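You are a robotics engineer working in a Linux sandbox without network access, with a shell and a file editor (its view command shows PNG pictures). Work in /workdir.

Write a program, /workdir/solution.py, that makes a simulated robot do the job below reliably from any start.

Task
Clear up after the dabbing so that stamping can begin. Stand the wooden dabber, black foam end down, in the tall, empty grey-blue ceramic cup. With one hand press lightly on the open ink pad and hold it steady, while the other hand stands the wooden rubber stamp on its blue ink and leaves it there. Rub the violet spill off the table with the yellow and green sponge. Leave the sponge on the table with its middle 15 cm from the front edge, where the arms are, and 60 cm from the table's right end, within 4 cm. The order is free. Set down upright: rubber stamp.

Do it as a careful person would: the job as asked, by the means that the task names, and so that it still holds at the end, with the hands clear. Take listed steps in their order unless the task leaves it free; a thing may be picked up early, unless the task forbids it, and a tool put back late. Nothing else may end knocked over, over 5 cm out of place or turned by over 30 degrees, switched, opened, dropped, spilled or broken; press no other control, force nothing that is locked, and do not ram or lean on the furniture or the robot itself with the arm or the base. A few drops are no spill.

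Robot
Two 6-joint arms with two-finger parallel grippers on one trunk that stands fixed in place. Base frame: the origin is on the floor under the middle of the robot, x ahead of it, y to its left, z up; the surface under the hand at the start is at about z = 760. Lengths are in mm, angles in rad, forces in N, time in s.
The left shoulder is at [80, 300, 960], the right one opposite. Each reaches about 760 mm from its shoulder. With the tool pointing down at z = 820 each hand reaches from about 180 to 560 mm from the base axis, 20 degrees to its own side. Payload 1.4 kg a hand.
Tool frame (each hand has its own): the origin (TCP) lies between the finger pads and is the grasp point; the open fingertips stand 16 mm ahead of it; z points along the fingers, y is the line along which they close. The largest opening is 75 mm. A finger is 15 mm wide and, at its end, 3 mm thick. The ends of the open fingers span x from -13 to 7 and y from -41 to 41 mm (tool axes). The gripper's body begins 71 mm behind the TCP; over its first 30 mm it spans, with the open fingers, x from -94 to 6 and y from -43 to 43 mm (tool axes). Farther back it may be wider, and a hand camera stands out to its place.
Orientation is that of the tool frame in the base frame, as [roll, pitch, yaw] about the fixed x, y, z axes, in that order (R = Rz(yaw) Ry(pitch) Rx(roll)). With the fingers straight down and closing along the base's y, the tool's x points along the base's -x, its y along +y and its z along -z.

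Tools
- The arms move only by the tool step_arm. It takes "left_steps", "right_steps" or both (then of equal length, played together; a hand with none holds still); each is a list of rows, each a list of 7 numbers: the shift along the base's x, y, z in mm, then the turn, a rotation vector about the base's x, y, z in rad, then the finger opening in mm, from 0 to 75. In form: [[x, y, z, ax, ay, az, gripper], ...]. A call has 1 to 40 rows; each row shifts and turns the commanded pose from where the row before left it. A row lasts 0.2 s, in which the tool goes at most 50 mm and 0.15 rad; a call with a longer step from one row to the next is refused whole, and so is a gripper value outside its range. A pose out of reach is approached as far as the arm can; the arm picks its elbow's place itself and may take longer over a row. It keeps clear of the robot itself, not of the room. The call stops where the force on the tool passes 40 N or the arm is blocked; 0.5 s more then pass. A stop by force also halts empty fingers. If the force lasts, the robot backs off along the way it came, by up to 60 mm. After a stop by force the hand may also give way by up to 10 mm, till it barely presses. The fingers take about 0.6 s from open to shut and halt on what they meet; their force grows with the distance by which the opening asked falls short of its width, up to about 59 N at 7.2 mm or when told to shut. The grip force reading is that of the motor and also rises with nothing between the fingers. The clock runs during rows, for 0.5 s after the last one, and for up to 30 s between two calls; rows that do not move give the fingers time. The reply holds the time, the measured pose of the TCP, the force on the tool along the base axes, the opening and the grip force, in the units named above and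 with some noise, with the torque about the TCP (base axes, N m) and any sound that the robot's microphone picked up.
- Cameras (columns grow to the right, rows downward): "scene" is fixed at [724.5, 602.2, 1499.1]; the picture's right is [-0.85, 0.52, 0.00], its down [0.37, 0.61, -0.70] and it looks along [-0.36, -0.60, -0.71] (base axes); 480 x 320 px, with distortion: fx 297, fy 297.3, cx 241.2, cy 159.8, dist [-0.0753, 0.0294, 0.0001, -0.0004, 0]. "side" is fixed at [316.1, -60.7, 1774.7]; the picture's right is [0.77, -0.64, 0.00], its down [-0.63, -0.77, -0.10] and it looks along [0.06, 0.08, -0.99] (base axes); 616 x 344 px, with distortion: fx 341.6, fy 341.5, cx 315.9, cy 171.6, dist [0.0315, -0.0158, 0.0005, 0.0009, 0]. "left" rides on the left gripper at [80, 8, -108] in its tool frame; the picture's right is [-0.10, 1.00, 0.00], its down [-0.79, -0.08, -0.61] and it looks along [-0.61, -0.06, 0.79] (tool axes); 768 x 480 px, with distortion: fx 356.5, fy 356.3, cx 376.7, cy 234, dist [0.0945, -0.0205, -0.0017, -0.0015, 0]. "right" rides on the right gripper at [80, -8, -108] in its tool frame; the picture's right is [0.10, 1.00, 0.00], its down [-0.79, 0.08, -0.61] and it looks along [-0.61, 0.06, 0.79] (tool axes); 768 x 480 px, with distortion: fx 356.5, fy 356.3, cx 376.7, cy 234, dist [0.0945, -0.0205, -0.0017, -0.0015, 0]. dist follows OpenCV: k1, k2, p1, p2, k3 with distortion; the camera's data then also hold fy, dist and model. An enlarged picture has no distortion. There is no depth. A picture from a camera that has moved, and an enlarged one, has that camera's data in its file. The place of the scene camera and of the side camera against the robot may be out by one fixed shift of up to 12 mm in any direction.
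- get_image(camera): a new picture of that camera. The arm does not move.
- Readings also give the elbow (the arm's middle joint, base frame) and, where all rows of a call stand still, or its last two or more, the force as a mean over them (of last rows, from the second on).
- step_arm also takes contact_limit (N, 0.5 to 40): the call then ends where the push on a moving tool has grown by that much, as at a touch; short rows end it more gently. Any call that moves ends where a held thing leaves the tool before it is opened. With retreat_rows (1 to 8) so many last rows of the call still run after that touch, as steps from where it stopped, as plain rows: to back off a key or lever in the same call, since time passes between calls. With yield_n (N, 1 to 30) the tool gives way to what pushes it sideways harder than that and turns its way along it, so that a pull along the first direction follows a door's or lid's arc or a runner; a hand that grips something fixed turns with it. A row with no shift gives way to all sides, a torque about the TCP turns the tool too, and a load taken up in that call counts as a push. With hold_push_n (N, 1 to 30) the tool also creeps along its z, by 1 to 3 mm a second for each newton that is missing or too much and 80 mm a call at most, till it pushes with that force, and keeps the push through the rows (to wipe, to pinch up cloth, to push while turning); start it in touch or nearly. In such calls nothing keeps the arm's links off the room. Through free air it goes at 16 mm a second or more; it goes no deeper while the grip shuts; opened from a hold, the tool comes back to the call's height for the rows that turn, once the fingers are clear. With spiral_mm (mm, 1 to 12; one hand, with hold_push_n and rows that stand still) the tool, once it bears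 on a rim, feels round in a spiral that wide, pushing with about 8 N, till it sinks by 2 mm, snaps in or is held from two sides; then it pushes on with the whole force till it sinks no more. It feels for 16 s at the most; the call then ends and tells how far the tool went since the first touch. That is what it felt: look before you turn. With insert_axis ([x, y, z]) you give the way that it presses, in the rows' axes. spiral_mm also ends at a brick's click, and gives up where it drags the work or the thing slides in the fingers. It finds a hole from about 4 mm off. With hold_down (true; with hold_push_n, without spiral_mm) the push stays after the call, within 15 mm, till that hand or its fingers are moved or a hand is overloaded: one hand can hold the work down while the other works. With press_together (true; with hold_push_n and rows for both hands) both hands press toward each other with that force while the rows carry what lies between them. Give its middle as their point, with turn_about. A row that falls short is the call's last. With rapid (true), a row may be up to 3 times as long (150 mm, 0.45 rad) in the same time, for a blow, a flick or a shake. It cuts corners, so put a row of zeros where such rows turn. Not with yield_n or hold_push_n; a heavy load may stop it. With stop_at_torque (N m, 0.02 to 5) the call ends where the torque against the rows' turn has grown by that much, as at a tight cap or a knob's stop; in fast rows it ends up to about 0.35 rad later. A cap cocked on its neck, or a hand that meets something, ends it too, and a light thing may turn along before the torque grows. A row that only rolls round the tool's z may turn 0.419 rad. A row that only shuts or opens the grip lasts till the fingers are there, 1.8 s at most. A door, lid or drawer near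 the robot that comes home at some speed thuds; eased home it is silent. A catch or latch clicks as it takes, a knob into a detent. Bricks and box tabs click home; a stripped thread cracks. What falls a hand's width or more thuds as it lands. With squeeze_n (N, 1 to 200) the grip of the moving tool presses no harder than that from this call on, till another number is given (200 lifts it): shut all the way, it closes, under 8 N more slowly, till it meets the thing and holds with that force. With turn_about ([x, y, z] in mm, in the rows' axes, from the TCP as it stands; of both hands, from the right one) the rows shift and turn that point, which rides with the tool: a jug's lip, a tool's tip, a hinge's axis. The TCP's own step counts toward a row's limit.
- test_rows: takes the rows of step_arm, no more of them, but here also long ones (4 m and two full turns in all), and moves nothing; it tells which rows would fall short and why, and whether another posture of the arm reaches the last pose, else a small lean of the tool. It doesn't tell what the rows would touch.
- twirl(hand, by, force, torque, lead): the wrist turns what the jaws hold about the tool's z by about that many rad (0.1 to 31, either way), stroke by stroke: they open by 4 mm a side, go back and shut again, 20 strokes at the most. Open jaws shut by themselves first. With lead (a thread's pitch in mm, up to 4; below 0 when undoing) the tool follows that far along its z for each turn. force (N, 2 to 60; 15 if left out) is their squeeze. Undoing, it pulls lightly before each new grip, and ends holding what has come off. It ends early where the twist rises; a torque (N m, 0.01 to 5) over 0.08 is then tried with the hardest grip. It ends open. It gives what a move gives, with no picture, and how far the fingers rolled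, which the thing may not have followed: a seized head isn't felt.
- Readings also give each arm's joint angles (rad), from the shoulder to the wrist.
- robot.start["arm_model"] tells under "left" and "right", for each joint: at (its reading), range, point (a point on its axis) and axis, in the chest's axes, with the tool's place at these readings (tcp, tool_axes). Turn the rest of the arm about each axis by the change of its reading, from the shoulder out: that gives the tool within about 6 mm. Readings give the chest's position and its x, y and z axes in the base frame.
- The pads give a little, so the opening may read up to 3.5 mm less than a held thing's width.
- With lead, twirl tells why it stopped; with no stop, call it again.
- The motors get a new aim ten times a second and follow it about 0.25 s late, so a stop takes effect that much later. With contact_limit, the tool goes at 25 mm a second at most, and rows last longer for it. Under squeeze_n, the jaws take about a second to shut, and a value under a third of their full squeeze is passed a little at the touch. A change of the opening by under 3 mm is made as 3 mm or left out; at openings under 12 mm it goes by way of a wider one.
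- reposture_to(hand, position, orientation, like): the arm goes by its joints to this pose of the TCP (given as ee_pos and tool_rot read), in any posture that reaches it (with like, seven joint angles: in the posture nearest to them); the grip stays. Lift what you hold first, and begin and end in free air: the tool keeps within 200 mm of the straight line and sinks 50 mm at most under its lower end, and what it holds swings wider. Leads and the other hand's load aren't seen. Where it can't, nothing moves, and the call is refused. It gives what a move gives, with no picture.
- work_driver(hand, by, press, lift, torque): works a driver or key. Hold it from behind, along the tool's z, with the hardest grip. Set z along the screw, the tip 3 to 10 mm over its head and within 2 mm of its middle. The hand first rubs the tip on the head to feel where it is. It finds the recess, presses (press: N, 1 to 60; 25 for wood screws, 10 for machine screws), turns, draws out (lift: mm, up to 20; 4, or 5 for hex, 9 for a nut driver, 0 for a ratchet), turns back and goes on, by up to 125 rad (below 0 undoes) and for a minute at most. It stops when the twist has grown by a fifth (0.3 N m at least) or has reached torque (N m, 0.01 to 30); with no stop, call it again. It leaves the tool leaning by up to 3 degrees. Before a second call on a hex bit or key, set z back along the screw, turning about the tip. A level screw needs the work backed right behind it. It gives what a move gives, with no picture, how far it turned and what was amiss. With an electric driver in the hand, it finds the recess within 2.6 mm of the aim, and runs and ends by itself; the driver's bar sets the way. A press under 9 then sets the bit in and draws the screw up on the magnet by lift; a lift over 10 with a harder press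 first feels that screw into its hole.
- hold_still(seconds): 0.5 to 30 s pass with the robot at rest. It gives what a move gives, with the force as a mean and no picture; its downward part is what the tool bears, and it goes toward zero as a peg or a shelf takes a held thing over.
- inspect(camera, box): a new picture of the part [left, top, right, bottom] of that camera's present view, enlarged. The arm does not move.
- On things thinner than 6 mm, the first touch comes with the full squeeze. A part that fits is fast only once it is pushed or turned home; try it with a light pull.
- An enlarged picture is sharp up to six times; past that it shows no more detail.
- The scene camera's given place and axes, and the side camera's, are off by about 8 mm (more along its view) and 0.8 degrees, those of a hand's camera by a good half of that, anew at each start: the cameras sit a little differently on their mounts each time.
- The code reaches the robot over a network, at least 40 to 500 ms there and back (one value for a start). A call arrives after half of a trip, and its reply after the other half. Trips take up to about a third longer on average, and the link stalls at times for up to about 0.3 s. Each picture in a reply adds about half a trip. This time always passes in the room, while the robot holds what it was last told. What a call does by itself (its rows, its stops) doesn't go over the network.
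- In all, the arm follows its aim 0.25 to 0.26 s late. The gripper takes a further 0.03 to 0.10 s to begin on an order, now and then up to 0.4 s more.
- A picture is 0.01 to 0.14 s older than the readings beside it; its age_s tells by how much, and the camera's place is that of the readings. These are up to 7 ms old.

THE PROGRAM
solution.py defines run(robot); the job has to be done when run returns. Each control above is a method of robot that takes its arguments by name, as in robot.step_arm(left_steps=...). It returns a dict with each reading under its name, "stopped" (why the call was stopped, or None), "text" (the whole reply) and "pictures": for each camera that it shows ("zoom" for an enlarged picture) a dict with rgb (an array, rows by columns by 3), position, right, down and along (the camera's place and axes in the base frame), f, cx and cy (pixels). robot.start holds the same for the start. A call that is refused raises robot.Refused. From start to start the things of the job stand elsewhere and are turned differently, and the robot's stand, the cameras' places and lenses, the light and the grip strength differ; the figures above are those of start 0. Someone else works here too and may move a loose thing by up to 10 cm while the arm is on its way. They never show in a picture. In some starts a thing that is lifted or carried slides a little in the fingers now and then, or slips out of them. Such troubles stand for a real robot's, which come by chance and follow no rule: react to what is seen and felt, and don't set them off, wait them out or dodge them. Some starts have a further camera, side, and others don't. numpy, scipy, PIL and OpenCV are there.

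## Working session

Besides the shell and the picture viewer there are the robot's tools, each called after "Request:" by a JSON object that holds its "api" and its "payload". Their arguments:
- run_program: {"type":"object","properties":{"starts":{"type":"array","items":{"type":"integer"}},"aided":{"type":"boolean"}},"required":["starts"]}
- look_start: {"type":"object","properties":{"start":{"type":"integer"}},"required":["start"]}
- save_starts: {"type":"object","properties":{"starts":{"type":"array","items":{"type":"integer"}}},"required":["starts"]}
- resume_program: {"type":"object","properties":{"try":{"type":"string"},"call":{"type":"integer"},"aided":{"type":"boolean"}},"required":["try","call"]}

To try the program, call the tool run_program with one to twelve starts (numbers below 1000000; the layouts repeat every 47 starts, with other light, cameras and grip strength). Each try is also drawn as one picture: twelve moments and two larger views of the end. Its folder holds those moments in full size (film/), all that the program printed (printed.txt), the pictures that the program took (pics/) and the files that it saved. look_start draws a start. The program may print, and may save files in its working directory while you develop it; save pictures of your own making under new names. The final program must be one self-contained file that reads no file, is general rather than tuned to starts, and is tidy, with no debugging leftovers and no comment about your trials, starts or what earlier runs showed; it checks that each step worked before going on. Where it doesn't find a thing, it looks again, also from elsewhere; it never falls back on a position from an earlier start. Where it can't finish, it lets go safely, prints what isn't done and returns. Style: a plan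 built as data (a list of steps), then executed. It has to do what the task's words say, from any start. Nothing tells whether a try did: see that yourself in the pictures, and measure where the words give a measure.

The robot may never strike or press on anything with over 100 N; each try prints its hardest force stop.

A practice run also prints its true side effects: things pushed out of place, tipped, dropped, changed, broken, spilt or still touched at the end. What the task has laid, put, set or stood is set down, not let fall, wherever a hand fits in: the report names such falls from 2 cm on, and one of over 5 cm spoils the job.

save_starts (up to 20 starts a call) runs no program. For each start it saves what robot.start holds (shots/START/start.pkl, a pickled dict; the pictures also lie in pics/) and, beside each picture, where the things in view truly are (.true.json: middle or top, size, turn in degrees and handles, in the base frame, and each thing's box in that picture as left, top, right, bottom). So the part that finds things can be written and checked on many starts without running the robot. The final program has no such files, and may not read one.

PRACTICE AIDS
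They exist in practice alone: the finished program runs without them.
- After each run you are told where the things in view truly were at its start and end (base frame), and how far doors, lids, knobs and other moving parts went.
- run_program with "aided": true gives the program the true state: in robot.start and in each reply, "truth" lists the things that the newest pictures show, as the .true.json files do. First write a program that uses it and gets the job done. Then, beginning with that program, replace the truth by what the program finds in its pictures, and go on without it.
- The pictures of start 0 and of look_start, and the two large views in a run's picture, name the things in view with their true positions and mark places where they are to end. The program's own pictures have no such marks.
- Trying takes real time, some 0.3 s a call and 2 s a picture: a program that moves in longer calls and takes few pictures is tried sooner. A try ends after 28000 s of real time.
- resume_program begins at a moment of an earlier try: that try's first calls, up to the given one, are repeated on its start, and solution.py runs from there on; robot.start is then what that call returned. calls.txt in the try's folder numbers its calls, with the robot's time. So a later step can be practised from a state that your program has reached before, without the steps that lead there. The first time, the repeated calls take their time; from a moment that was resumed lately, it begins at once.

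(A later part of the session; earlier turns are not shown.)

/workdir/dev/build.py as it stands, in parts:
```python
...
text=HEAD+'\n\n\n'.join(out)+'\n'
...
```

Request:
{"api": "run_program", "payload": {"starts": [425658,956216,409362,971690,531561,674512,956257,652711,575511,753481,670308,577230]}}

```text
start 425658: the program ran to its end; ended at 254 s after 188 calls; force stops 0; side effects: none; picture: runs/058_start425658/film.png
truly, at the start (base frame, mm): varnish dabber middle [387.0, 148.0, 810.0], turned 89.0 degrees; brush pot middle [656.0, -23.0, 807.0], turned -49.0 degrees; rubber stamp middle [462.0, 370.0, 799.0], turned 23.0 degrees; ink pad middle [560.0, 182.0, 768.0], turned 173.0 degrees; ink pad top [565.0, 218.0, 774.0], turned 173.0 degrees; sponge middle [460.0, -257.0, 776.0]; craft table top [738.0, -50.0, 760.0], turned -90.0 degrees; yellow wide brush middle [710.0, 409.0, 765.0], turned 3.0 degrees; paint rag middle [687.0, -466.0, 761.0], its own corners [[606.0, -399.0, 761.0], [625.0, -546.0, 763.0], [767.0, -531.0, 767.0], [754.0, -386.0, 762.0]], 100% lying open; turntable plate middle [750.0, 280.0, 801.0], turned to -0.0 degrees (shut 0.0, open 360.0); paint palette middle [744.0, -247.0, 765.0], turned -89.0 degrees; painting turntable middle [750.0, 280.0, 776.0], turned -90.0 degrees; old silver disc middle [690.0, 530.0, 761.0], turned -78.0 degrees; yellow wide brush bristles middle [803.0, 414.0, 766.0], turned to 0.3 degrees (shut 0.0, open 65.0); rinse jar middle [820.0, -415.0, 805.0], turned -90.0 degrees
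truly, at the end (base frame, mm): varnish dabber middle [665.0, -15.0, 816.0], turned 89.0 degrees; brush pot middle [656.0, -22.0, 807.0], turned -48.0 degrees; rubber stamp middle [569.0, 216.0, 813.0], turned -6.0 degrees; ink pad middle [562.0, 184.0, 768.0], turned 173.0 degrees; ink pad top [567.0, 220.0, 774.0], turned 173.0 degrees; sponge middle [492.0, -260.0, 776.0]; craft table top [738.0, -50.0, 760.0], turned -90.0 degrees
truly, parts that move: turntable plate turns from 0 (shut) to 360 (open) degrees: -0 at the start, -0 to -0 on the way, -0 at the end; yellow wide brush bristles turns from 0 (shut) to 65 (open) degrees: 0.3 at the start, 0.3 to 0.3 on the way, 0.3 at the end; brown flat brush bristles turns from 0 (shut) to 65 (open) degrees: 0.2 at the start, 0.2 to 0.2 on the way, 0.2 at the end; red liner brush bristles turns from 0 (shut) to 65 (open) degrees: 0.8 at the start, 0.8 to 0.8 on the way, 0.8 at the end

start 956216: the program ran to its end; ended at 268 s after 196 calls; force stops 0; side effects: none; picture: runs/058_start956216/film.png
truly, at the start (base frame, mm): varnish dabber middle [387.0, 87.0, 810.0], turned -66.0 degrees; brush pot middle [575.0, -130.0, 807.0], turned 7.0 degrees; rubber stamp middle [408.0, 144.0, 799.0], turned 170.0 degrees; ink pad middle [547.0, 18.0, 768.0], turned -146.0 degrees; ink pad top [527.0, 48.0, 774.0], turned -146.0 degrees; sponge middle [436.0, -254.0, 776.0]; craft table top [688.0, -100.0, 760.0], turned -90.0 degrees; yellow wide brush middle [660.0, 359.0, 765.0], turned 3.0 degrees; paint palette middle [694.0, -297.0, 765.0], turned -89.0 degrees; turntable plate middle [700.0, 230.0, 801.0], turned to -0.0 degrees (shut 0.0, open 360.0); old silver disc middle [640.0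, 480.0, 761.0], turned -78.0 degrees; painting turntable middle [700.0, 230.0, 776.0], turned -90.0 degrees; paint rag middle [637.0, -516.0, 761.0], its own corners [[556.0, -449.0, 761.0], [575.0, -596.0, 763.0], [717.0, -581.0, 767.0], [704.0, -436.0, 762.0]], 100% lying open; yellow wide brush bristles middle [753.0, 364.0, 766.0], turned to 0.3 degrees (shut 0.0, open 65.0); half-painted disc middle [746.0, -119.0, 761.0], turned 12.0 degrees; sanding block middle [650.0, 610.0, 775.0], turned -5.0 degrees
truly, at the end (base frame, mm): varnish dabber middle [582.0, -127.0, 816.0], turned -92.0 degrees; brush pot middle [575.0, -130.0, 807.0], turned 7.0 degrees; rubber stamp middle [536.0, 55.0, 813.0], turned 37.0 degrees; ink pad middle [551.0, 21.0, 768.0], turned -145.0 degrees; ink pad top [531.0, 51.0, 774.0], turned -145.0 degrees; sponge middle [438.0, -313.0, 776.0]; craft table top [688.0, -100.0, 760.0], turned -90.0 degrees; yellow wide brush middle [660.0, 359.0, 765.0], turned 3.0 degrees
truly, parts that move: turntable plate turns from 0 (shut) to 360 (open) degrees: -0 at the start, -0 to -0 on the way, -0 at the end; yellow wide brush bristles turns from 0 (shut) to 65 (open) degrees: 0.3 at the start, 0.3 to 0.3 on the way, 0.3 at the end; brown flat brush bristles turns from 0 (shut) to 65 (open) degrees: 0.2 at the start, 0.2 to 0.2 on the way, 0.2 at the end

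start 409362: the program ran to its end; ended at 324 s after 225 calls; force stops 0; side effects: none; picture: runs/058_start409362/film.png
truly, at the start (base frame, mm): varnish dabber middle [366.0, 106.0, 810.0], turned -31.0 degrees; brush pot middle [715.0, -3.0, 807.0], turned 98.0 degrees; rubber stamp middle [431.0, 244.0, 799.0], turned 153.0 degrees; ink pad middle [508.0, 123.0, 768.0], turned 1.0 degrees; ink pad top [508.0, 87.0, 774.0], turned 1.0 degrees; sponge middle [401.0, -297.0, 776.0]; craft table top [738.0, -100.0, 760.0], turned -90.0 degrees; yellow wide brush middle [710.0, 359.0, 765.0], turned 3.0 degrees; old silver disc middle [690.0, 480.0, 761.0], turned -78.0 degrees; paint palette middle [744.0, -297.0, 765.0], turned -89.0 degrees; turntable plate middle [750.0, 230.0, 801.0], turned to -0.0 degrees (shut 0.0, open 360.0); painting turntable middle [750.0, 230.0, 776.0], turned -90.0 degrees; paint rag middle [687.0, -516.0, 761.0], its own corners [[606.0, -449.0, 761.0], [625.0, -596.0, 763.0], [767.0, -581.0, 767.0], [754.0, -436.0, 762.0]], 100% lying open; sanding block middle [700.0, 610.0, 775.0], turned -5.0 degrees
truly, at the end (base frame, mm): varnish dabber middle [722.0, 0.0, 816.0], turned -7.0 degrees; brush pot middle [713.0, -3.0, 807.0], turned 96.0 degrees; rubber stamp middle [511.0, 94.0, 813.0], turned -179.0 degrees; ink pad middle [508.0, 123.0, 768.0], turned 1.0 degrees; ink pad top [509.0, 87.0, 774.0], turned 1.0 degrees; sponge middle [491.0, -306.0, 776.0]; craft table top [738.0, -100.0, 760.0], turned -90.0 degrees
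truly, parts that move: turntable plate turns from 0 (shut) to 360 (open) degrees: -0 at the start, -0 to -0 on the way, -0 at the end; brown flat brush bristles turns from 0 (shut) to 65 (open) degrees: 0.2 at the start, 0.2 to 0.2 on the way, 0.2 at the end; yellow wide brush bristles turns from 0 (shut) to 65 (open) degrees: 0.3 at the start, 0.3 to 0.3 on the way, 0.3 at the end
stand the stamp on the held pad: the left hand does not get to its place

start 971690: the program ran to its end; ended at 266 s after 187 calls; force stops 0; side effects: none; picture: runs/058_start971690/film.png
truly, at the start (base frame, mm): varnish dabber middle [487.0, 25.0, 810.0], turned 165.0 degrees; brush pot middle [610.0, -8.0, 807.0], turned 140.0 degrees; rubber stamp middle [462.0, 368.0, 799.0], turned -63.0 degrees; ink pad middle [703.0, 116.0, 768.0], turned -93.0 degrees; ink pad top [667.0, 118.0, 774.0], turned -93.0 degrees; sponge middle [465.0, -198.0, 776.0]; craft table top [738.0, -50.0, 760.0], turned -90.0 degrees; paint rag middle [687.0, -466.0, 761.0], its own corners [[606.0, -399.0, 761.0], [625.0, -546.0, 763.0], [767.0, -531.0, 767.0], [754.0, -386.0, 762.0]], 100% lying open; yellow wide brush middle [710.0, 409.0, 765.0], turned 3.0 degrees; turntable plate middle [750.0, 280.0, 801.0], turned to -0.0 degrees (shut 0.0, open 360.0); paint palette middle [744.0, -247.0, 765.0], turned -89.0 degrees; painting turntable middle [750.0, 280.0, 776.0], turned -90.0 degrees; old silver disc middle [690.0, 530.0, 761.0], turned -78.0 degrees; yellow wide brush bristles middle [803.0, 414.0, 766.0], turned to 0.3 degrees (shut 0.0, open 65.0); rinse jar middle [820.0, -415.0, 805.0], turned -90.0 degrees
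truly, at the end (base frame, mm): varnish dabber middle [613.0, -15.0, 816.0], turned 137.0 degrees; brush pot middle [609.0, -9.0, 807.0], turned 140.0 degrees; rubber stamp middle [672.0, 120.0, 813.0], turned -93.0 degrees; ink pad middle [703.0, 116.0, 768.0], turned -93.0 degrees; ink pad top [667.0, 118.0, 774.0], turned -93.0 degrees; sponge middle [488.0, -259.0, 776.0]; craft table top [738.0, -50.0, 760.0], turned -90.0 degrees
truly, parts that move: turntable plate turns from 0 (shut) to 360 (open) degrees: -0 at the start, -0 to -0 on the way, -0 at the end; yellow wide brush bristles turns from 0 (shut) to 65 (open) degrees: 0.3 at the start, 0.3 to 0.3 on the way, 0.3 at the end; brown flat brush bristles turns from 0 (shut) to 65 (open) degrees: 0.2 at the start, 0.2 to 0.2 on the way, 0.2 at the end; red liner brush bristles turns from 0 (shut) to 65 (open) degrees: 0.8 at the start, 0.8 to 0.8 on the way, 0.8 at the end

start 531561: the program ran to its end; ended at 323 s after 226 calls; force stops 0; side effects: none; picture: runs/058_start531561/film.png
truly, at the start (base frame, mm): varnish dabber middle [449.0, 155.0, 810.0], turned 111.0 degrees; brush pot middle [693.0, -24.0, 807.0], turned 112.0 degrees; rubber stamp middle [605.0, 285.0, 799.0], turned -16.0 degrees; ink pad middle [584.0, 139.0, 768.0], turned 84.0 degrees; ink pad top [620.0, 135.0, 774.0], turned 84.0 degrees; sponge middle [524.0, -328.0, 776.0]; craft table top [788.0, -100.0, 760.0], turned -90.0 degrees; yellow wide brush middle [760.0, 359.0, 765.0], turned 3.0 degrees; old silver disc middle [740.0, 480.0, 761.0], turned -78.0 degrees; paint palette middle [794.0, -297.0, 765.0], turned -89.0 degrees; paint rag middle [737.0, -516.0, 761.0], its own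 corners [[656.0, -449.0, 761.0], [675.0, -596.0, 763.0], [817.0, -581.0, 767.0], [804.0, -436.0, 762.0]], 100% lying open; turntable plate middle [800.0, 230.0, 801.0], turned to -0.0 degrees (shut 0.0, open 360.0); painting turntable middle [800.0, 230.0, 776.0], turned -90.0 degrees
truly, at the end (base frame, mm): varnish dabber middle [702.0, -25.0, 816.0], turned 18.0 degrees; brush pot middle [693.0, -23.0, 807.0], turned 113.0 degrees; rubber stamp middle [619.0, 139.0, 813.0], turned -97.0 degrees; ink pad middle [587.0, 140.0, 768.0], turned 84.0 degrees; ink pad top [623.0, 137.0, 774.0], turned 84.0 degrees; sponge middle [547.0, -309.0, 776.0]; craft table top [788.0, -100.0, 760.0], turned -90.0 degrees
truly, parts that move: turntable plate turns from 0 (shut) to 360 (open) degrees: -0 at the start, -0 to -0 on the way, -0 at the end; brown flat brush bristles turns from 0 (shut) to 65 (open) degrees: 0.2 at the start, 0.2 to 0.2 on the way, 0.2 at the end; yellow wide brush bristles turns from 0 (shut) to 65 (open) degrees: 0.3 at the start, 0.3 to 0.3 on the way, 0.3 at the end; red liner brush bristles turns from 0 (shut) to 65 (open) degrees: 0.8 at the start, 0.8 to 0.8 on the way, 0.8 at the end
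stand the dabber in the cup: the dabber cannot be brought to its place as it is held

start 674512: the program ran to its end; ended at 348 s after 183 calls; force stops 0; side effects: none; picture: runs/058_start674512/film.png
truly, at the start (base frame, mm): varnish dabber middle [384.0, 114.0, 810.0], turned 58.0 degrees; brush pot middle [555.0, -190.0, 807.0], turned 6.0 degrees; rubber stamp middle [501.0, 318.0, 799.0], turned -70.0 degrees; ink pad middle [570.0, 58.0, 768.0], turned -51.0 degrees; ink pad top [542.0, 35.0, 774.0], turned -51.0 degrees; sponge middle [403.0, -298.0, 776.0]; craft table top [738.0, -100.0, 760.0], turned -90.0 degrees; yellow wide brush middle [710.0, 359.0, 765.0], turned 3.0 degrees; old silver disc middle [690.0, 480.0, 761.0], turned -78.0 degrees; paint palette middle [744.0, -297.0, 765.0], turned -89.0 degrees; turntable plate middle [750.0, 230.0, 801.0], turned to -0.0 degrees (shut 0.0, open 360.0); painting turntable middle [750.0, 230.0, 776.0], turned -90.0 degrees; paint rag middle [687.0, -516.0, 761.0], its own corners [[606.0, -449.0, 761.0], [625.0, -596.0, 763.0], [767.0, -581.0, 767.0], [754.0, -436.0, 762.0]], 100% lying open; sanding block middle [700.0, 610.0, 775.0], turned -5.0 degrees
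truly, at the end (base frame, mm): varnish dabber middle [555.0, -189.0, 816.0], turned 59.0 degrees; brush pot middle [555.0, -190.0, 807.0], turned 7.0 degrees; rubber stamp middle [539.0, 37.0, 813.0], turned -50.0 degrees; ink pad middle [568.0, 58.0, 768.0], turned -50.0 degrees; ink pad top [541.0, 34.0, 774.0], turned -50.0 degrees; sponge middle [490.0, -308.0, 776.0]; craft table top [738.0, -100.0, 760.0], turned -90.0 degrees
truly, parts that move: turntable plate turns from 0 (shut) to 360 (open) degrees: -0 at the start, -0 to -0 on the way, -0 at the end; brown flat brush bristles turns from 0 (shut) to 65 (open) degrees: 0.2 at the start, 0.2 to 0.2 on the way, 0.2 at the end; yellow wide brush bristles turns from 0 (shut) to 65 (open) degrees: 0.3 at the start, 0.3 to 0.3 on the way, 0.3 at the end; red liner brush bristles turns from 0 (shut) to 65 (open) degrees: 0.8 at the start, 0.8 to 0.8 on the way, 0.8 at the end

start 956257: the program ran to its end; ended at 373 s after 193 calls; force stops 0; side effects: none; picture: runs/058_start956257/film.png
truly, at the start (base frame, mm): varnish dabber middle [373.0, 186.0, 810.0], turned 28.0 degrees; brush pot middle [555.0, -37.0, 807.0], turned 90.0 degrees; rubber stamp middle [513.0, 244.0, 799.0], turned 94.0 degrees; ink pad middle [680.0, 125.0, 768.0], turned 179.0 degrees; ink pad top [681.0, 161.0, 774.0], turned 179.0 degrees; sponge middle [550.0, -194.0, 776.0]; craft table top [738.0, -50.0, 760.0], turned -90.0 degrees; yellow wide brush middle [710.0, 409.0, 765.0], turned 3.0 degrees; paint rag middle [687.0, -466.0, 761.0], its own corners [[606.0, -399.0, 761.0], [625.0, -546.0, 763.0], [767.0, -531.0, 767.0], [754.0, -386.0, 762.0]], 100% lying open; turntable plate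 middle [750.0, 280.0, 801.0], turned to -0.0 degrees (shut 0.0, open 360.0); painting turntable middle [750.0, 280.0, 776.0], turned -90.0 degrees; paint palette middle [744.0, -247.0, 765.0], turned -89.0 degrees; old silver disc middle [690.0, 530.0, 761.0], turned -78.0 degrees; yellow wide brush bristles middle [803.0, 414.0, 766.0], turned to 0.3 degrees (shut 0.0, open 65.0); rinse jar middle [820.0, -415.0, 805.0], turned -90.0 degrees
truly, at the end (base frame, mm): varnish dabber middle [564.0, -35.0, 816.0], turned -9.0 degrees; brush pot middle [555.0, -37.0, 807.0], turned 91.0 degrees; rubber stamp middle [690.0, 158.0, 813.0], turned 1.0 degrees; ink pad middle [681.0, 126.0, 768.0], turned 179.0 degrees; ink pad top [682.0, 162.0, 774.0], turned 179.0 degrees; sponge middle [502.0, -241.0, 776.0]; craft table top [738.0, -50.0, 760.0], turned -90.0 degrees
truly, parts that move: turntable plate turns from 0 (shut) to 360 (open) degrees: -0 at the start, -0 to -0 on the way, -0 at the end; yellow wide brush bristles turns from 0 (shut) to 65 (open) degrees: 0.3 at the start, 0.3 to 0.3 on the way, 0.3 at the end; brown flat brush bristles turns from 0 (shut) to 65 (open) degrees: 0.2 at the start, 0.2 to 0.2 on the way, 0.2 at the end; red liner brush bristles turns from 0 (shut) to 65 (open) degrees: 0.8 at the start, 0.8 to 0.8 on the way, 0.8 at the end; blue round brush bristles turns from 0 (shut) to 65 (open) degrees: 0.3 at the start, 0.3 to 0.3 on the way, 0.3 at the end

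start 652711: the program ran to its end; ended at 469 s after 295 calls; force stops 0; side effects: none; picture: runs/058_start652711/film.png
truly, at the start (base frame, mm): varnish dabber middle [460.0, -3.0, 810.0], turned 116.0 degrees; brush pot middle [510.0, -134.0, 807.0], turned 7.0 degrees; rubber stamp middle [443.0, 300.0, 799.0], turned 125.0 degrees; ink pad middle [591.0, 44.0, 768.0], turned -39.0 degrees; ink pad top [568.0, 16.0, 774.0], turned -39.0 degrees; sponge middle [327.0, -246.0, 776.0]; craft table top [688.0, -100.0, 760.0], turned -90.0 degrees; yellow wide brush middle [660.0, 359.0, 765.0], turned 3.0 degrees; paint palette middle [694.0, -297.0, 765.0], turned -89.0 degrees; turntable plate middle [700.0, 230.0, 801.0], turned to -0.0 degrees (shut 0.0, open 360.0); old silver disc middle [640.0, 480.0, 761.0], turned -78.0 degrees; painting turntable middle [700.0, 230.0, 776.0], turned -90.0 degrees; paint rag middle [637.0, -516.0, 761.0], its own corners [[556.0, -449.0, 761.0], [575.0, -596.0, 763.0], [717.0, -581.0, 767.0], [704.0, -436.0, 762.0]], 100% lying open; yellow wide brush bristles middle [753.0, 364.0, 766.0], turned to 0.3 degrees (shut 0.0, open 65.0); sanding block middle [650.0, 610.0, 775.0], turned -5.0 degrees; half-painted disc middle [746.0, -119.0, 761.0], turned 12.0 degrees
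truly, at the end (base frame, mm): varnish dabber middle [510.0, -133.0, 816.0], turned 121.0 degrees; brush pot middle [510.0, -134.0, 807.0], turned 7.0 degrees; rubber stamp middle [620.0, 20.0, 813.0], turned 141.0 degrees; ink pad middle [642.0, 45.0, 768.0], turned -38.0 degrees; ink pad top [620.0, 17.0, 774.0], turned -38.0 degrees; sponge middle [443.0, -306.0, 776.0]; craft table top [688.0, -100.0, 760.0], turned -90.0 degrees; yellow wide brush middle [660.0, 359.0, 765.0], turned 3.0 degrees; old silver disc middle [640.0, 480.0, 761.0], turned -78.0 degrees
truly, parts that move: turntable plate turns from 0 (shut) to 360 (open) degrees: -0 at the start, -0 to -0 on the way, -0 at the end; yellow wide brush bristles turns from 0 (shut) to 65 (open) degrees: 0.3 at the start, 0.3 to 0.3 on the way, 0.3 at the end; brown flat brush bristles turns from 0 (shut) to 65 (open) degrees: 0.2 at the start, 0.2 to 0.2 on the way, 0.2 at the end; red liner brush bristles turns from 0 (shut) to 65 (open) degrees: 0.8 at the start, 0.8 to 0.8 on the way, 0.8 at the end
stand the stamp on the held pad: the pad is not seen
stand the stamp on the held pad: no clear way for the left arm

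start 575511: the program ran to its end; ended at 350 s after 201 calls; force stops 0; side effects: none; picture: runs/058_start575511/film.png
truly, at the start (base frame, mm): varnish dabber middle [405.0, 166.0, 810.0], turned 12.0 degrees; brush pot middle [603.0, -32.0, 807.0], turned 103.0 degrees; rubber stamp middle [384.0, 237.0, 799.0], turned -69.0 degrees; ink pad middle [615.0, 114.0, 768.0], turned -15.0 degrees; ink pad top [606.0, 79.0, 774.0], turned -15.0 degrees; sponge middle [558.0, -230.0, 776.0]; craft table top [738.0, -50.0, 760.0], turned -90.0 degrees; paint rag middle [687.0, -466.0, 761.0], its own corners [[606.0, -399.0, 761.0], [625.0, -546.0, 763.0], [767.0, -531.0, 767.0], [754.0, -386.0, 762.0]], 100% lying open; turntable plate middle [750.0, 280.0, 801.0], turned to -0.0 degrees (shut 0.0, open 360.0); paint palette middle [744.0, -247.0, 765.0], turned -89.0 degrees; painting turntable middle [750.0, 280.0, 776.0], turned -90.0 degrees; old silver disc middle [690.0, 530.0, 761.0], turned -78.0 degrees; rinse jar middle [820.0, -415.0, 805.0], turned -90.0 degrees
truly, at the end (base frame, mm): varnish dabber middle [612.0, -31.0, 816.0], turned -12.0 degrees; brush pot middle [603.0, -32.0, 807.0], turned 103.0 degrees; rubber stamp middle [605.0, 79.0, 813.0], turned -17.0 degrees; ink pad middle [614.0, 113.0, 768.0], turned -16.0 degrees; ink pad top [604.0, 79.0, 774.0], turned -16.0 degrees; sponge middle [491.0, -261.0, 776.0]; craft table top [738.0, -50.0, 760.0], turned -90.0 degrees
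truly, parts that move: turntable plate turns from 0 (shut) to 360 (open) degrees: -0 at the start, -0 to -0 on the way, -0 at the end; brown flat brush bristles turns from 0 (shut) to 65 (open) degrees: 0.2 at the start, 0.2 to 0.2 on the way, 0.2 at the end; red liner brush bristles turns from 0 (shut) to 65 (open) degrees: 0.8 at the start, 0.8 to 0.8 on the way, 0.8 at the end; blue round brush bristles turns from 0 (shut) to 65 (open) degrees: 0.3 at the start, 0.3 to 0.3 on the way, 0.3 at the end

start 753481: the program ran to its end; ended at 313 s after 187 calls; force stops 0; side effects: none; picture: runs/058_start753481/film.png
truly, at the start (base frame, mm): varnish dabber middle [440.0, 173.0, 810.0], turned 179.0 degrees; brush pot middle [561.0, -53.0, 807.0], turned 156.0 degrees; rubber stamp middle [610.0, 324.0, 799.0], turned 52.0 degrees; ink pad middle [677.0, 98.0, 768.0], turned 138.0 degrees; ink pad top [701.0, 125.0, 774.0], turned 138.0 degrees; sponge middle [459.0, -186.0, 776.0]; craft table top [738.0, -50.0, 760.0], turned -90.0 degrees; yellow wide brush middle [710.0, 409.0, 765.0], turned 3.0 degrees; paint rag middle [687.0, -466.0, 761.0], its own corners [[606.0, -399.0, 761.0], [625.0, -546.0, 763.0], [767.0, -531.0, 767.0], [754.0, -386.0, 762.0]], 100% lying open; turntable plate middle [750.0, 280.0, 801.0], turned to -0.0 degrees (shut 0.0, open 360.0); painting turntable middle [750.0, 280.0, 776.0], turned -90.0 degrees; paint palette middle [744.0, -247.0, 765.0], turned -89.0 degrees; old silver disc middle [690.0, 530.0, 761.0], turned -78.0 degrees; yellow wide brush bristles middle [803.0, 414.0, 766.0], turned to 0.3 degrees (shut 0.0, open 65.0); rinse jar middle [820.0, -415.0, 805.0], turned -90.0 degrees
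truly, at the end (base frame, mm): varnish dabber middle [571.0, -51.0, 816.0], turned 179.0 degrees; brush pot middle [563.0, -55.0, 807.0], turned 158.0 degrees; rubber stamp middle [706.0, 129.0, 813.0], turned -42.0 degrees; ink pad middle [679.0, 100.0, 768.0], turned 138.0 degrees; ink pad top [703.0, 127.0, 774.0], turned 138.0 degrees; sponge middle [487.0, -247.0, 776.0]; craft table top [738.0, -50.0, 760.0], turned -90.0 degrees
truly, parts that move: turntable plate turns from 0 (shut) to 360 (open) degrees: -0 at the start, -0 to -0 on the way, -0 at the end; yellow wide brush bristles turns from 0 (shut) to 65 (open) degrees: 0.3 at the start, 0.3 to 0.3 on the way, 0.3 at the end; brown flat brush bristles turns from 0 (shut) to 65 (open) degrees: 0.2 at the start, 0.2 to 0.2 on the way, 0.2 at the end; red liner brush bristles turns from 0 (shut) to 65 (open) degrees: 0.8 at the start, 0.8 to 0.8 on the way, 0.8 at the end

start 670308: the program ran to its end; ended at 322 s after 191 calls; force stops 0; side effects: none; picture: runs/058_start670308/film.png
truly, at the start (base frame, mm): varnish dabber middle [318.0, 72.0, 810.0], turned 177.0 degrees; brush pot middle [626.0, -39.0, 807.0], turned -120.0 degrees; rubber stamp middle [515.0, 328.0, 799.0], turned -72.0 degrees; ink pad middle [532.0, 116.0, 768.0], turned -47.0 degrees; ink pad top [506.0, 91.0, 774.0], turned -47.0 degrees; sponge middle [380.0, -230.0, 776.0]; craft table top [688.0, -50.0, 760.0], turned -90.0 degrees; yellow wide brush middle [660.0, 409.0, 765.0], turned 3.0 degrees; paint rag middle [637.0, -466.0, 761.0], its own corners [[556.0, -399.0, 761.0], [575.0, -546.0, 763.0], [717.0, -531.0, 767.0], [704.0, -386.0, 762.0]], 100% lying open; turntable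 plate middle [700.0, 280.0, 801.0], turned to -0.0 degrees (shut 0.0, open 360.0); paint palette middle [694.0, -247.0, 765.0], turned -89.0 degrees; painting turntable middle [700.0, 280.0, 776.0], turned -90.0 degrees; old silver disc middle [640.0, 530.0, 761.0], turned -78.0 degrees; yellow wide brush bristles middle [753.0, 414.0, 766.0], turned to 0.3 degrees (shut 0.0, open 65.0); rinse jar middle [770.0, -415.0, 805.0], turned -90.0 degrees; half-painted disc middle [746.0, -69.0, 761.0], turned 12.0 degrees
truly, at the end (base frame, mm): varnish dabber middle [633.0, -33.0, 816.0], turned 126.0 degrees; brush pot middle [625.0, -39.0, 807.0], turned -120.0 degrees; rubber stamp middle [506.0, 92.0, 813.0], turned 133.0 degrees; ink pad middle [532.0, 117.0, 768.0], turned -46.0 degrees; ink pad top [506.0, 92.0, 774.0], turned -46.0 degrees; sponge middle [445.0, -252.0, 776.0]; craft table top [688.0, -50.0, 760.0], turned -90.0 degrees; paint rag middle [637.0, -466.0, 761.0], its own corners [[556.0, -399.0, 761.0], [575.0, -546.0, 763.0], [717.0, -531.0, 767.0], [704.0, -386.0, 762.0]], 100% lying open
truly, parts that move: turntable plate turns from 0 (shut) to 360 (open) degrees: -0 at the start, -0 to -0 on the way, -0 at the end; yellow wide brush bristles turns from 0 (shut) to 65 (open) degrees: 0.3 at the start, 0.3 to 0.3 on the way, 0.3 at the end; brown flat brush bristles turns from 0 (shut) to 65 (open) degrees: 0.2 at the start, 0.2 to 0.2 on the way, 0.2 at the end; blue round brush bristles turns from 0 (shut) to 65 (open) degrees: 0.3 at the start, 0.3 to 0.3 on the way, 0.3 at the end

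start 577230: the program ran to its end; ended at 306 s after 183 calls; force stops 0; side effects: none; picture: runs/058_start577230/film.png
truly, at the start (base frame, mm): varnish dabber middle [443.0, 26.0, 810.0], turned 26.0 degrees; brush pot middle [507.0, -84.0, 807.0], turned 160.0 degrees; rubber stamp middle [418.0, 167.0, 799.0], turned -119.0 degrees; ink pad middle [634.0, 105.0, 768.0], turned 32.0 degrees; ink pad top [653.0, 74.0, 774.0], turned 32.0 degrees; sponge middle [488.0, -270.0, 776.0]; craft table top [688.0, -50.0, 760.0], turned -90.0 degrees; yellow wide brush middle [660.0, 409.0, 765.0], turned 3.0 degrees; turntable plate middle [700.0, 280.0, 801.0], turned to -0.0 degrees (shut 0.0, open 360.0); paint rag middle [637.0, -466.0, 761.0], its own corners [[556.0, -399.0, 761.0], [575.0, -546.0, 763.0], [717.0, -531.0, 767.0], [704.0, -386.0, 762.0]], 100% lying open; painting turntable middle [700.0, 280.0, 776.0], turned -90.0 degrees; paint palette middle [694.0, -247.0, 765.0], turned -89.0 degrees; old silver disc middle [640.0, 530.0, 761.0], turned -78.0 degrees; rinse jar middle [770.0, -415.0, 805.0], turned -90.0 degrees; half-painted disc middle [746.0, -69.0, 761.0], turned 12.0 degrees
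truly, at the end (base frame, mm): varnish dabber middle [506.0, -82.0, 816.0], turned 23.0 degrees; brush pot middle [507.0, -84.0, 807.0], turned 160.0 degrees; rubber stamp middle [658.0, 69.0, 813.0], turned -148.0 degrees; ink pad middle [634.0, 105.0, 768.0], turned 32.0 degrees; ink pad top [653.0, 74.0, 774.0], turned 32.0 degrees; sponge middle [441.0, -254.0, 776.0]; craft table top [688.0, -50.0, 760.0], turned -90.0 degrees
truly, parts that move: turntable plate turns from 0 (shut) to 360 (open) degrees: -0 at the start, -0 to -0 on the way, -0 at the end; brown flat brush bristles turns from 0 (shut) to 65 (open) degrees: 0.2 at the start, 0.2 to 0.2 on the way, 0.2 at the end; yellow wide brush bristles turns from 0 (shut) to 65 (open) degrees: 0.3 at the start, 0.3 to 0.3 on the way, 0.3 at the end; red liner brush bristles turns from 0 (shut) to 65 (open) degrees: 0.8 at the start, 0.8 to 0.8 on the way, 0.8 at the end
```

```bash
cd /workdir; cat > dev/seq.py <<'EOF'
import sys,glob
from PIL import Image, ImageDraw
run,a,b=sys.argv[1],int(sys.argv[2]),int(sys.argv[3])
fs=[f for f in sorted(glob.glob(f'/workdir/runs/{run}/pics/*.png')) if a<=int(f.split('/')[-1][:3])<=b][:20]
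W,H=400,250
M=Image.new('RGB',(W*4,H*((len(fs)+3)//4)))
for i,f in enumerate(fs):
    im=Image.open(f).convert('RGB').resize((W,H)); ImageDraw.Draw(im).text((4,4),f.split('/')[-1],fill=(255,0,0)); M.paste(im,((i%4)*W,(i//4)*H))
M.save(sys.argv[4])
EOF
for s in 409362 531561 652711; do echo $s $(ls runs/058_start$s/pics | grep png | sed 's/.png//' | tr '\n' ' '); done; sed -n 150,200p runs/058_start409362/calls.txt | tr '\n' ';' | sed 's/ s step_arm//g'
```

```text
409362 000_left 000_right 000_scene 000_side 006_scene 007_zoom 008_zoom 009_zoom 010_zoom 011_zoom 012_side 013_left 014_right 015_scene 016_side 018_right 022_right 025_right 032_right 034_right 035_scene 036_side 048_right 050_scene 051_side 053_right 056_right 058_scene 059_zoom 060_side 061_zoom 063_right 067_right 069_right 071_right 077_right 137_right 140_right 151_right 153_scene 154_zoom 155_side 156_zoom 158_left 162_right 165_right 169_right 171_right 176_right 179_left 196_scene 197_side 198_right 202_right 214_right 216_right 218_right 224_right 227_left 229_left 235_right 237_right 238_scene 252_right 253_right 255_right
531561 000_left 000_right 000_scene 000_side 006_scene 007_zoom 008_zoom 009_zoom 010_zoom 011_zoom 012_side 013_left 014_right 015_scene 016_side 018_left 021_left 024_left 033_left 034_scene 035_side 036_left 039_left 052_left 055_left 057_left 060_left 063_left 067_left 078_left 081_left 082_scene 091_left 093_scene 094_side 096_right 099_right 101_scene 102_zoom 103_side 104_zoom 106_right 110_right 113_right 116_right 122_right 179_right 182_right 192_right 195_scene 196_zoom 197_side 198_zoom 200_left 203_right 207_left 211_left 214_left 220_left 223_right 228_right 234_left 237_left 238_scene 253_left 254_left 257_right
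652711 000_left 000_right 000_scene 000_side 006_scene 007_zoom 008_zoom 009_zoom 010_zoom 011_zoom 012_side 013_left 014_right 015_scene 016_side 018_right 021_right 024_right 037_right 039_right 052_right 054_scene 055_side 057_right 061_right 063_scene 064_zoom 065_side 066_zoom 068_right 072_right 075_right 077_right 082_right 146_right 150_right 159_right 161_scene 162_zoom 163_side 164_zoom 166_left 170_right 173_left 175_left 177_left 183_left 186_right 189_right 194_left 196_left 198_scene 199_side 201_left 204_scene 205_side 207_left 209_scene 210_side 216_scene 217_side 218_left 221_left 231_right 233_right 235_right 243_right 245_left 252_scene 253_side 254_right 256_right 269_right 272_right 275_right 285_right 289_left 291_left 296_left 299_left 300_scene 306_right 309_right 310_scene 325_right 326_right 328_right
150 205.8;151 207.0;152 207.1 s get_image;153 212.3;154 212.3 s get_image;155 215.4;156 216.2;157 217.0;158 217.8;159 218.6;160 219.4;161 220.2;162 221.0;163 221.8;164 222.6;165 223.3;166 224.8;167 225.7;168 231.2;169 232.6;170 232.7 s get_image;171 232.9 s get_image;172 233.1 s get_image;173 237.1;174 237.9;175 238.7;176 238.7 s get_image;177 239.8;178 240.9;179 241.9;180 245.1;181 247.3;182 248.9;183 250.1;184 253.6;185 258.7;186 258.8 s get_image;187 260.4;188 260.5 s get_image;189 261.9;190 262.0 s get_image;191 263.7;192 264.5;193 267.0;194 268.6;195 269.6;196 269.7 s get_image;197 272.7;198 272.8 s get_image;199 274.3;200 274.4 s get_image;
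```

```bash
cd /workdir; python3 dev/seq.py 058_start409362 169 238 dev/v1.png; python3 dev/seq.py 058_start531561 21 91 dev/v2.png; python3 dev/seq.py 058_start652711 183 272 dev/v3.png
```

```text
(no output)
```

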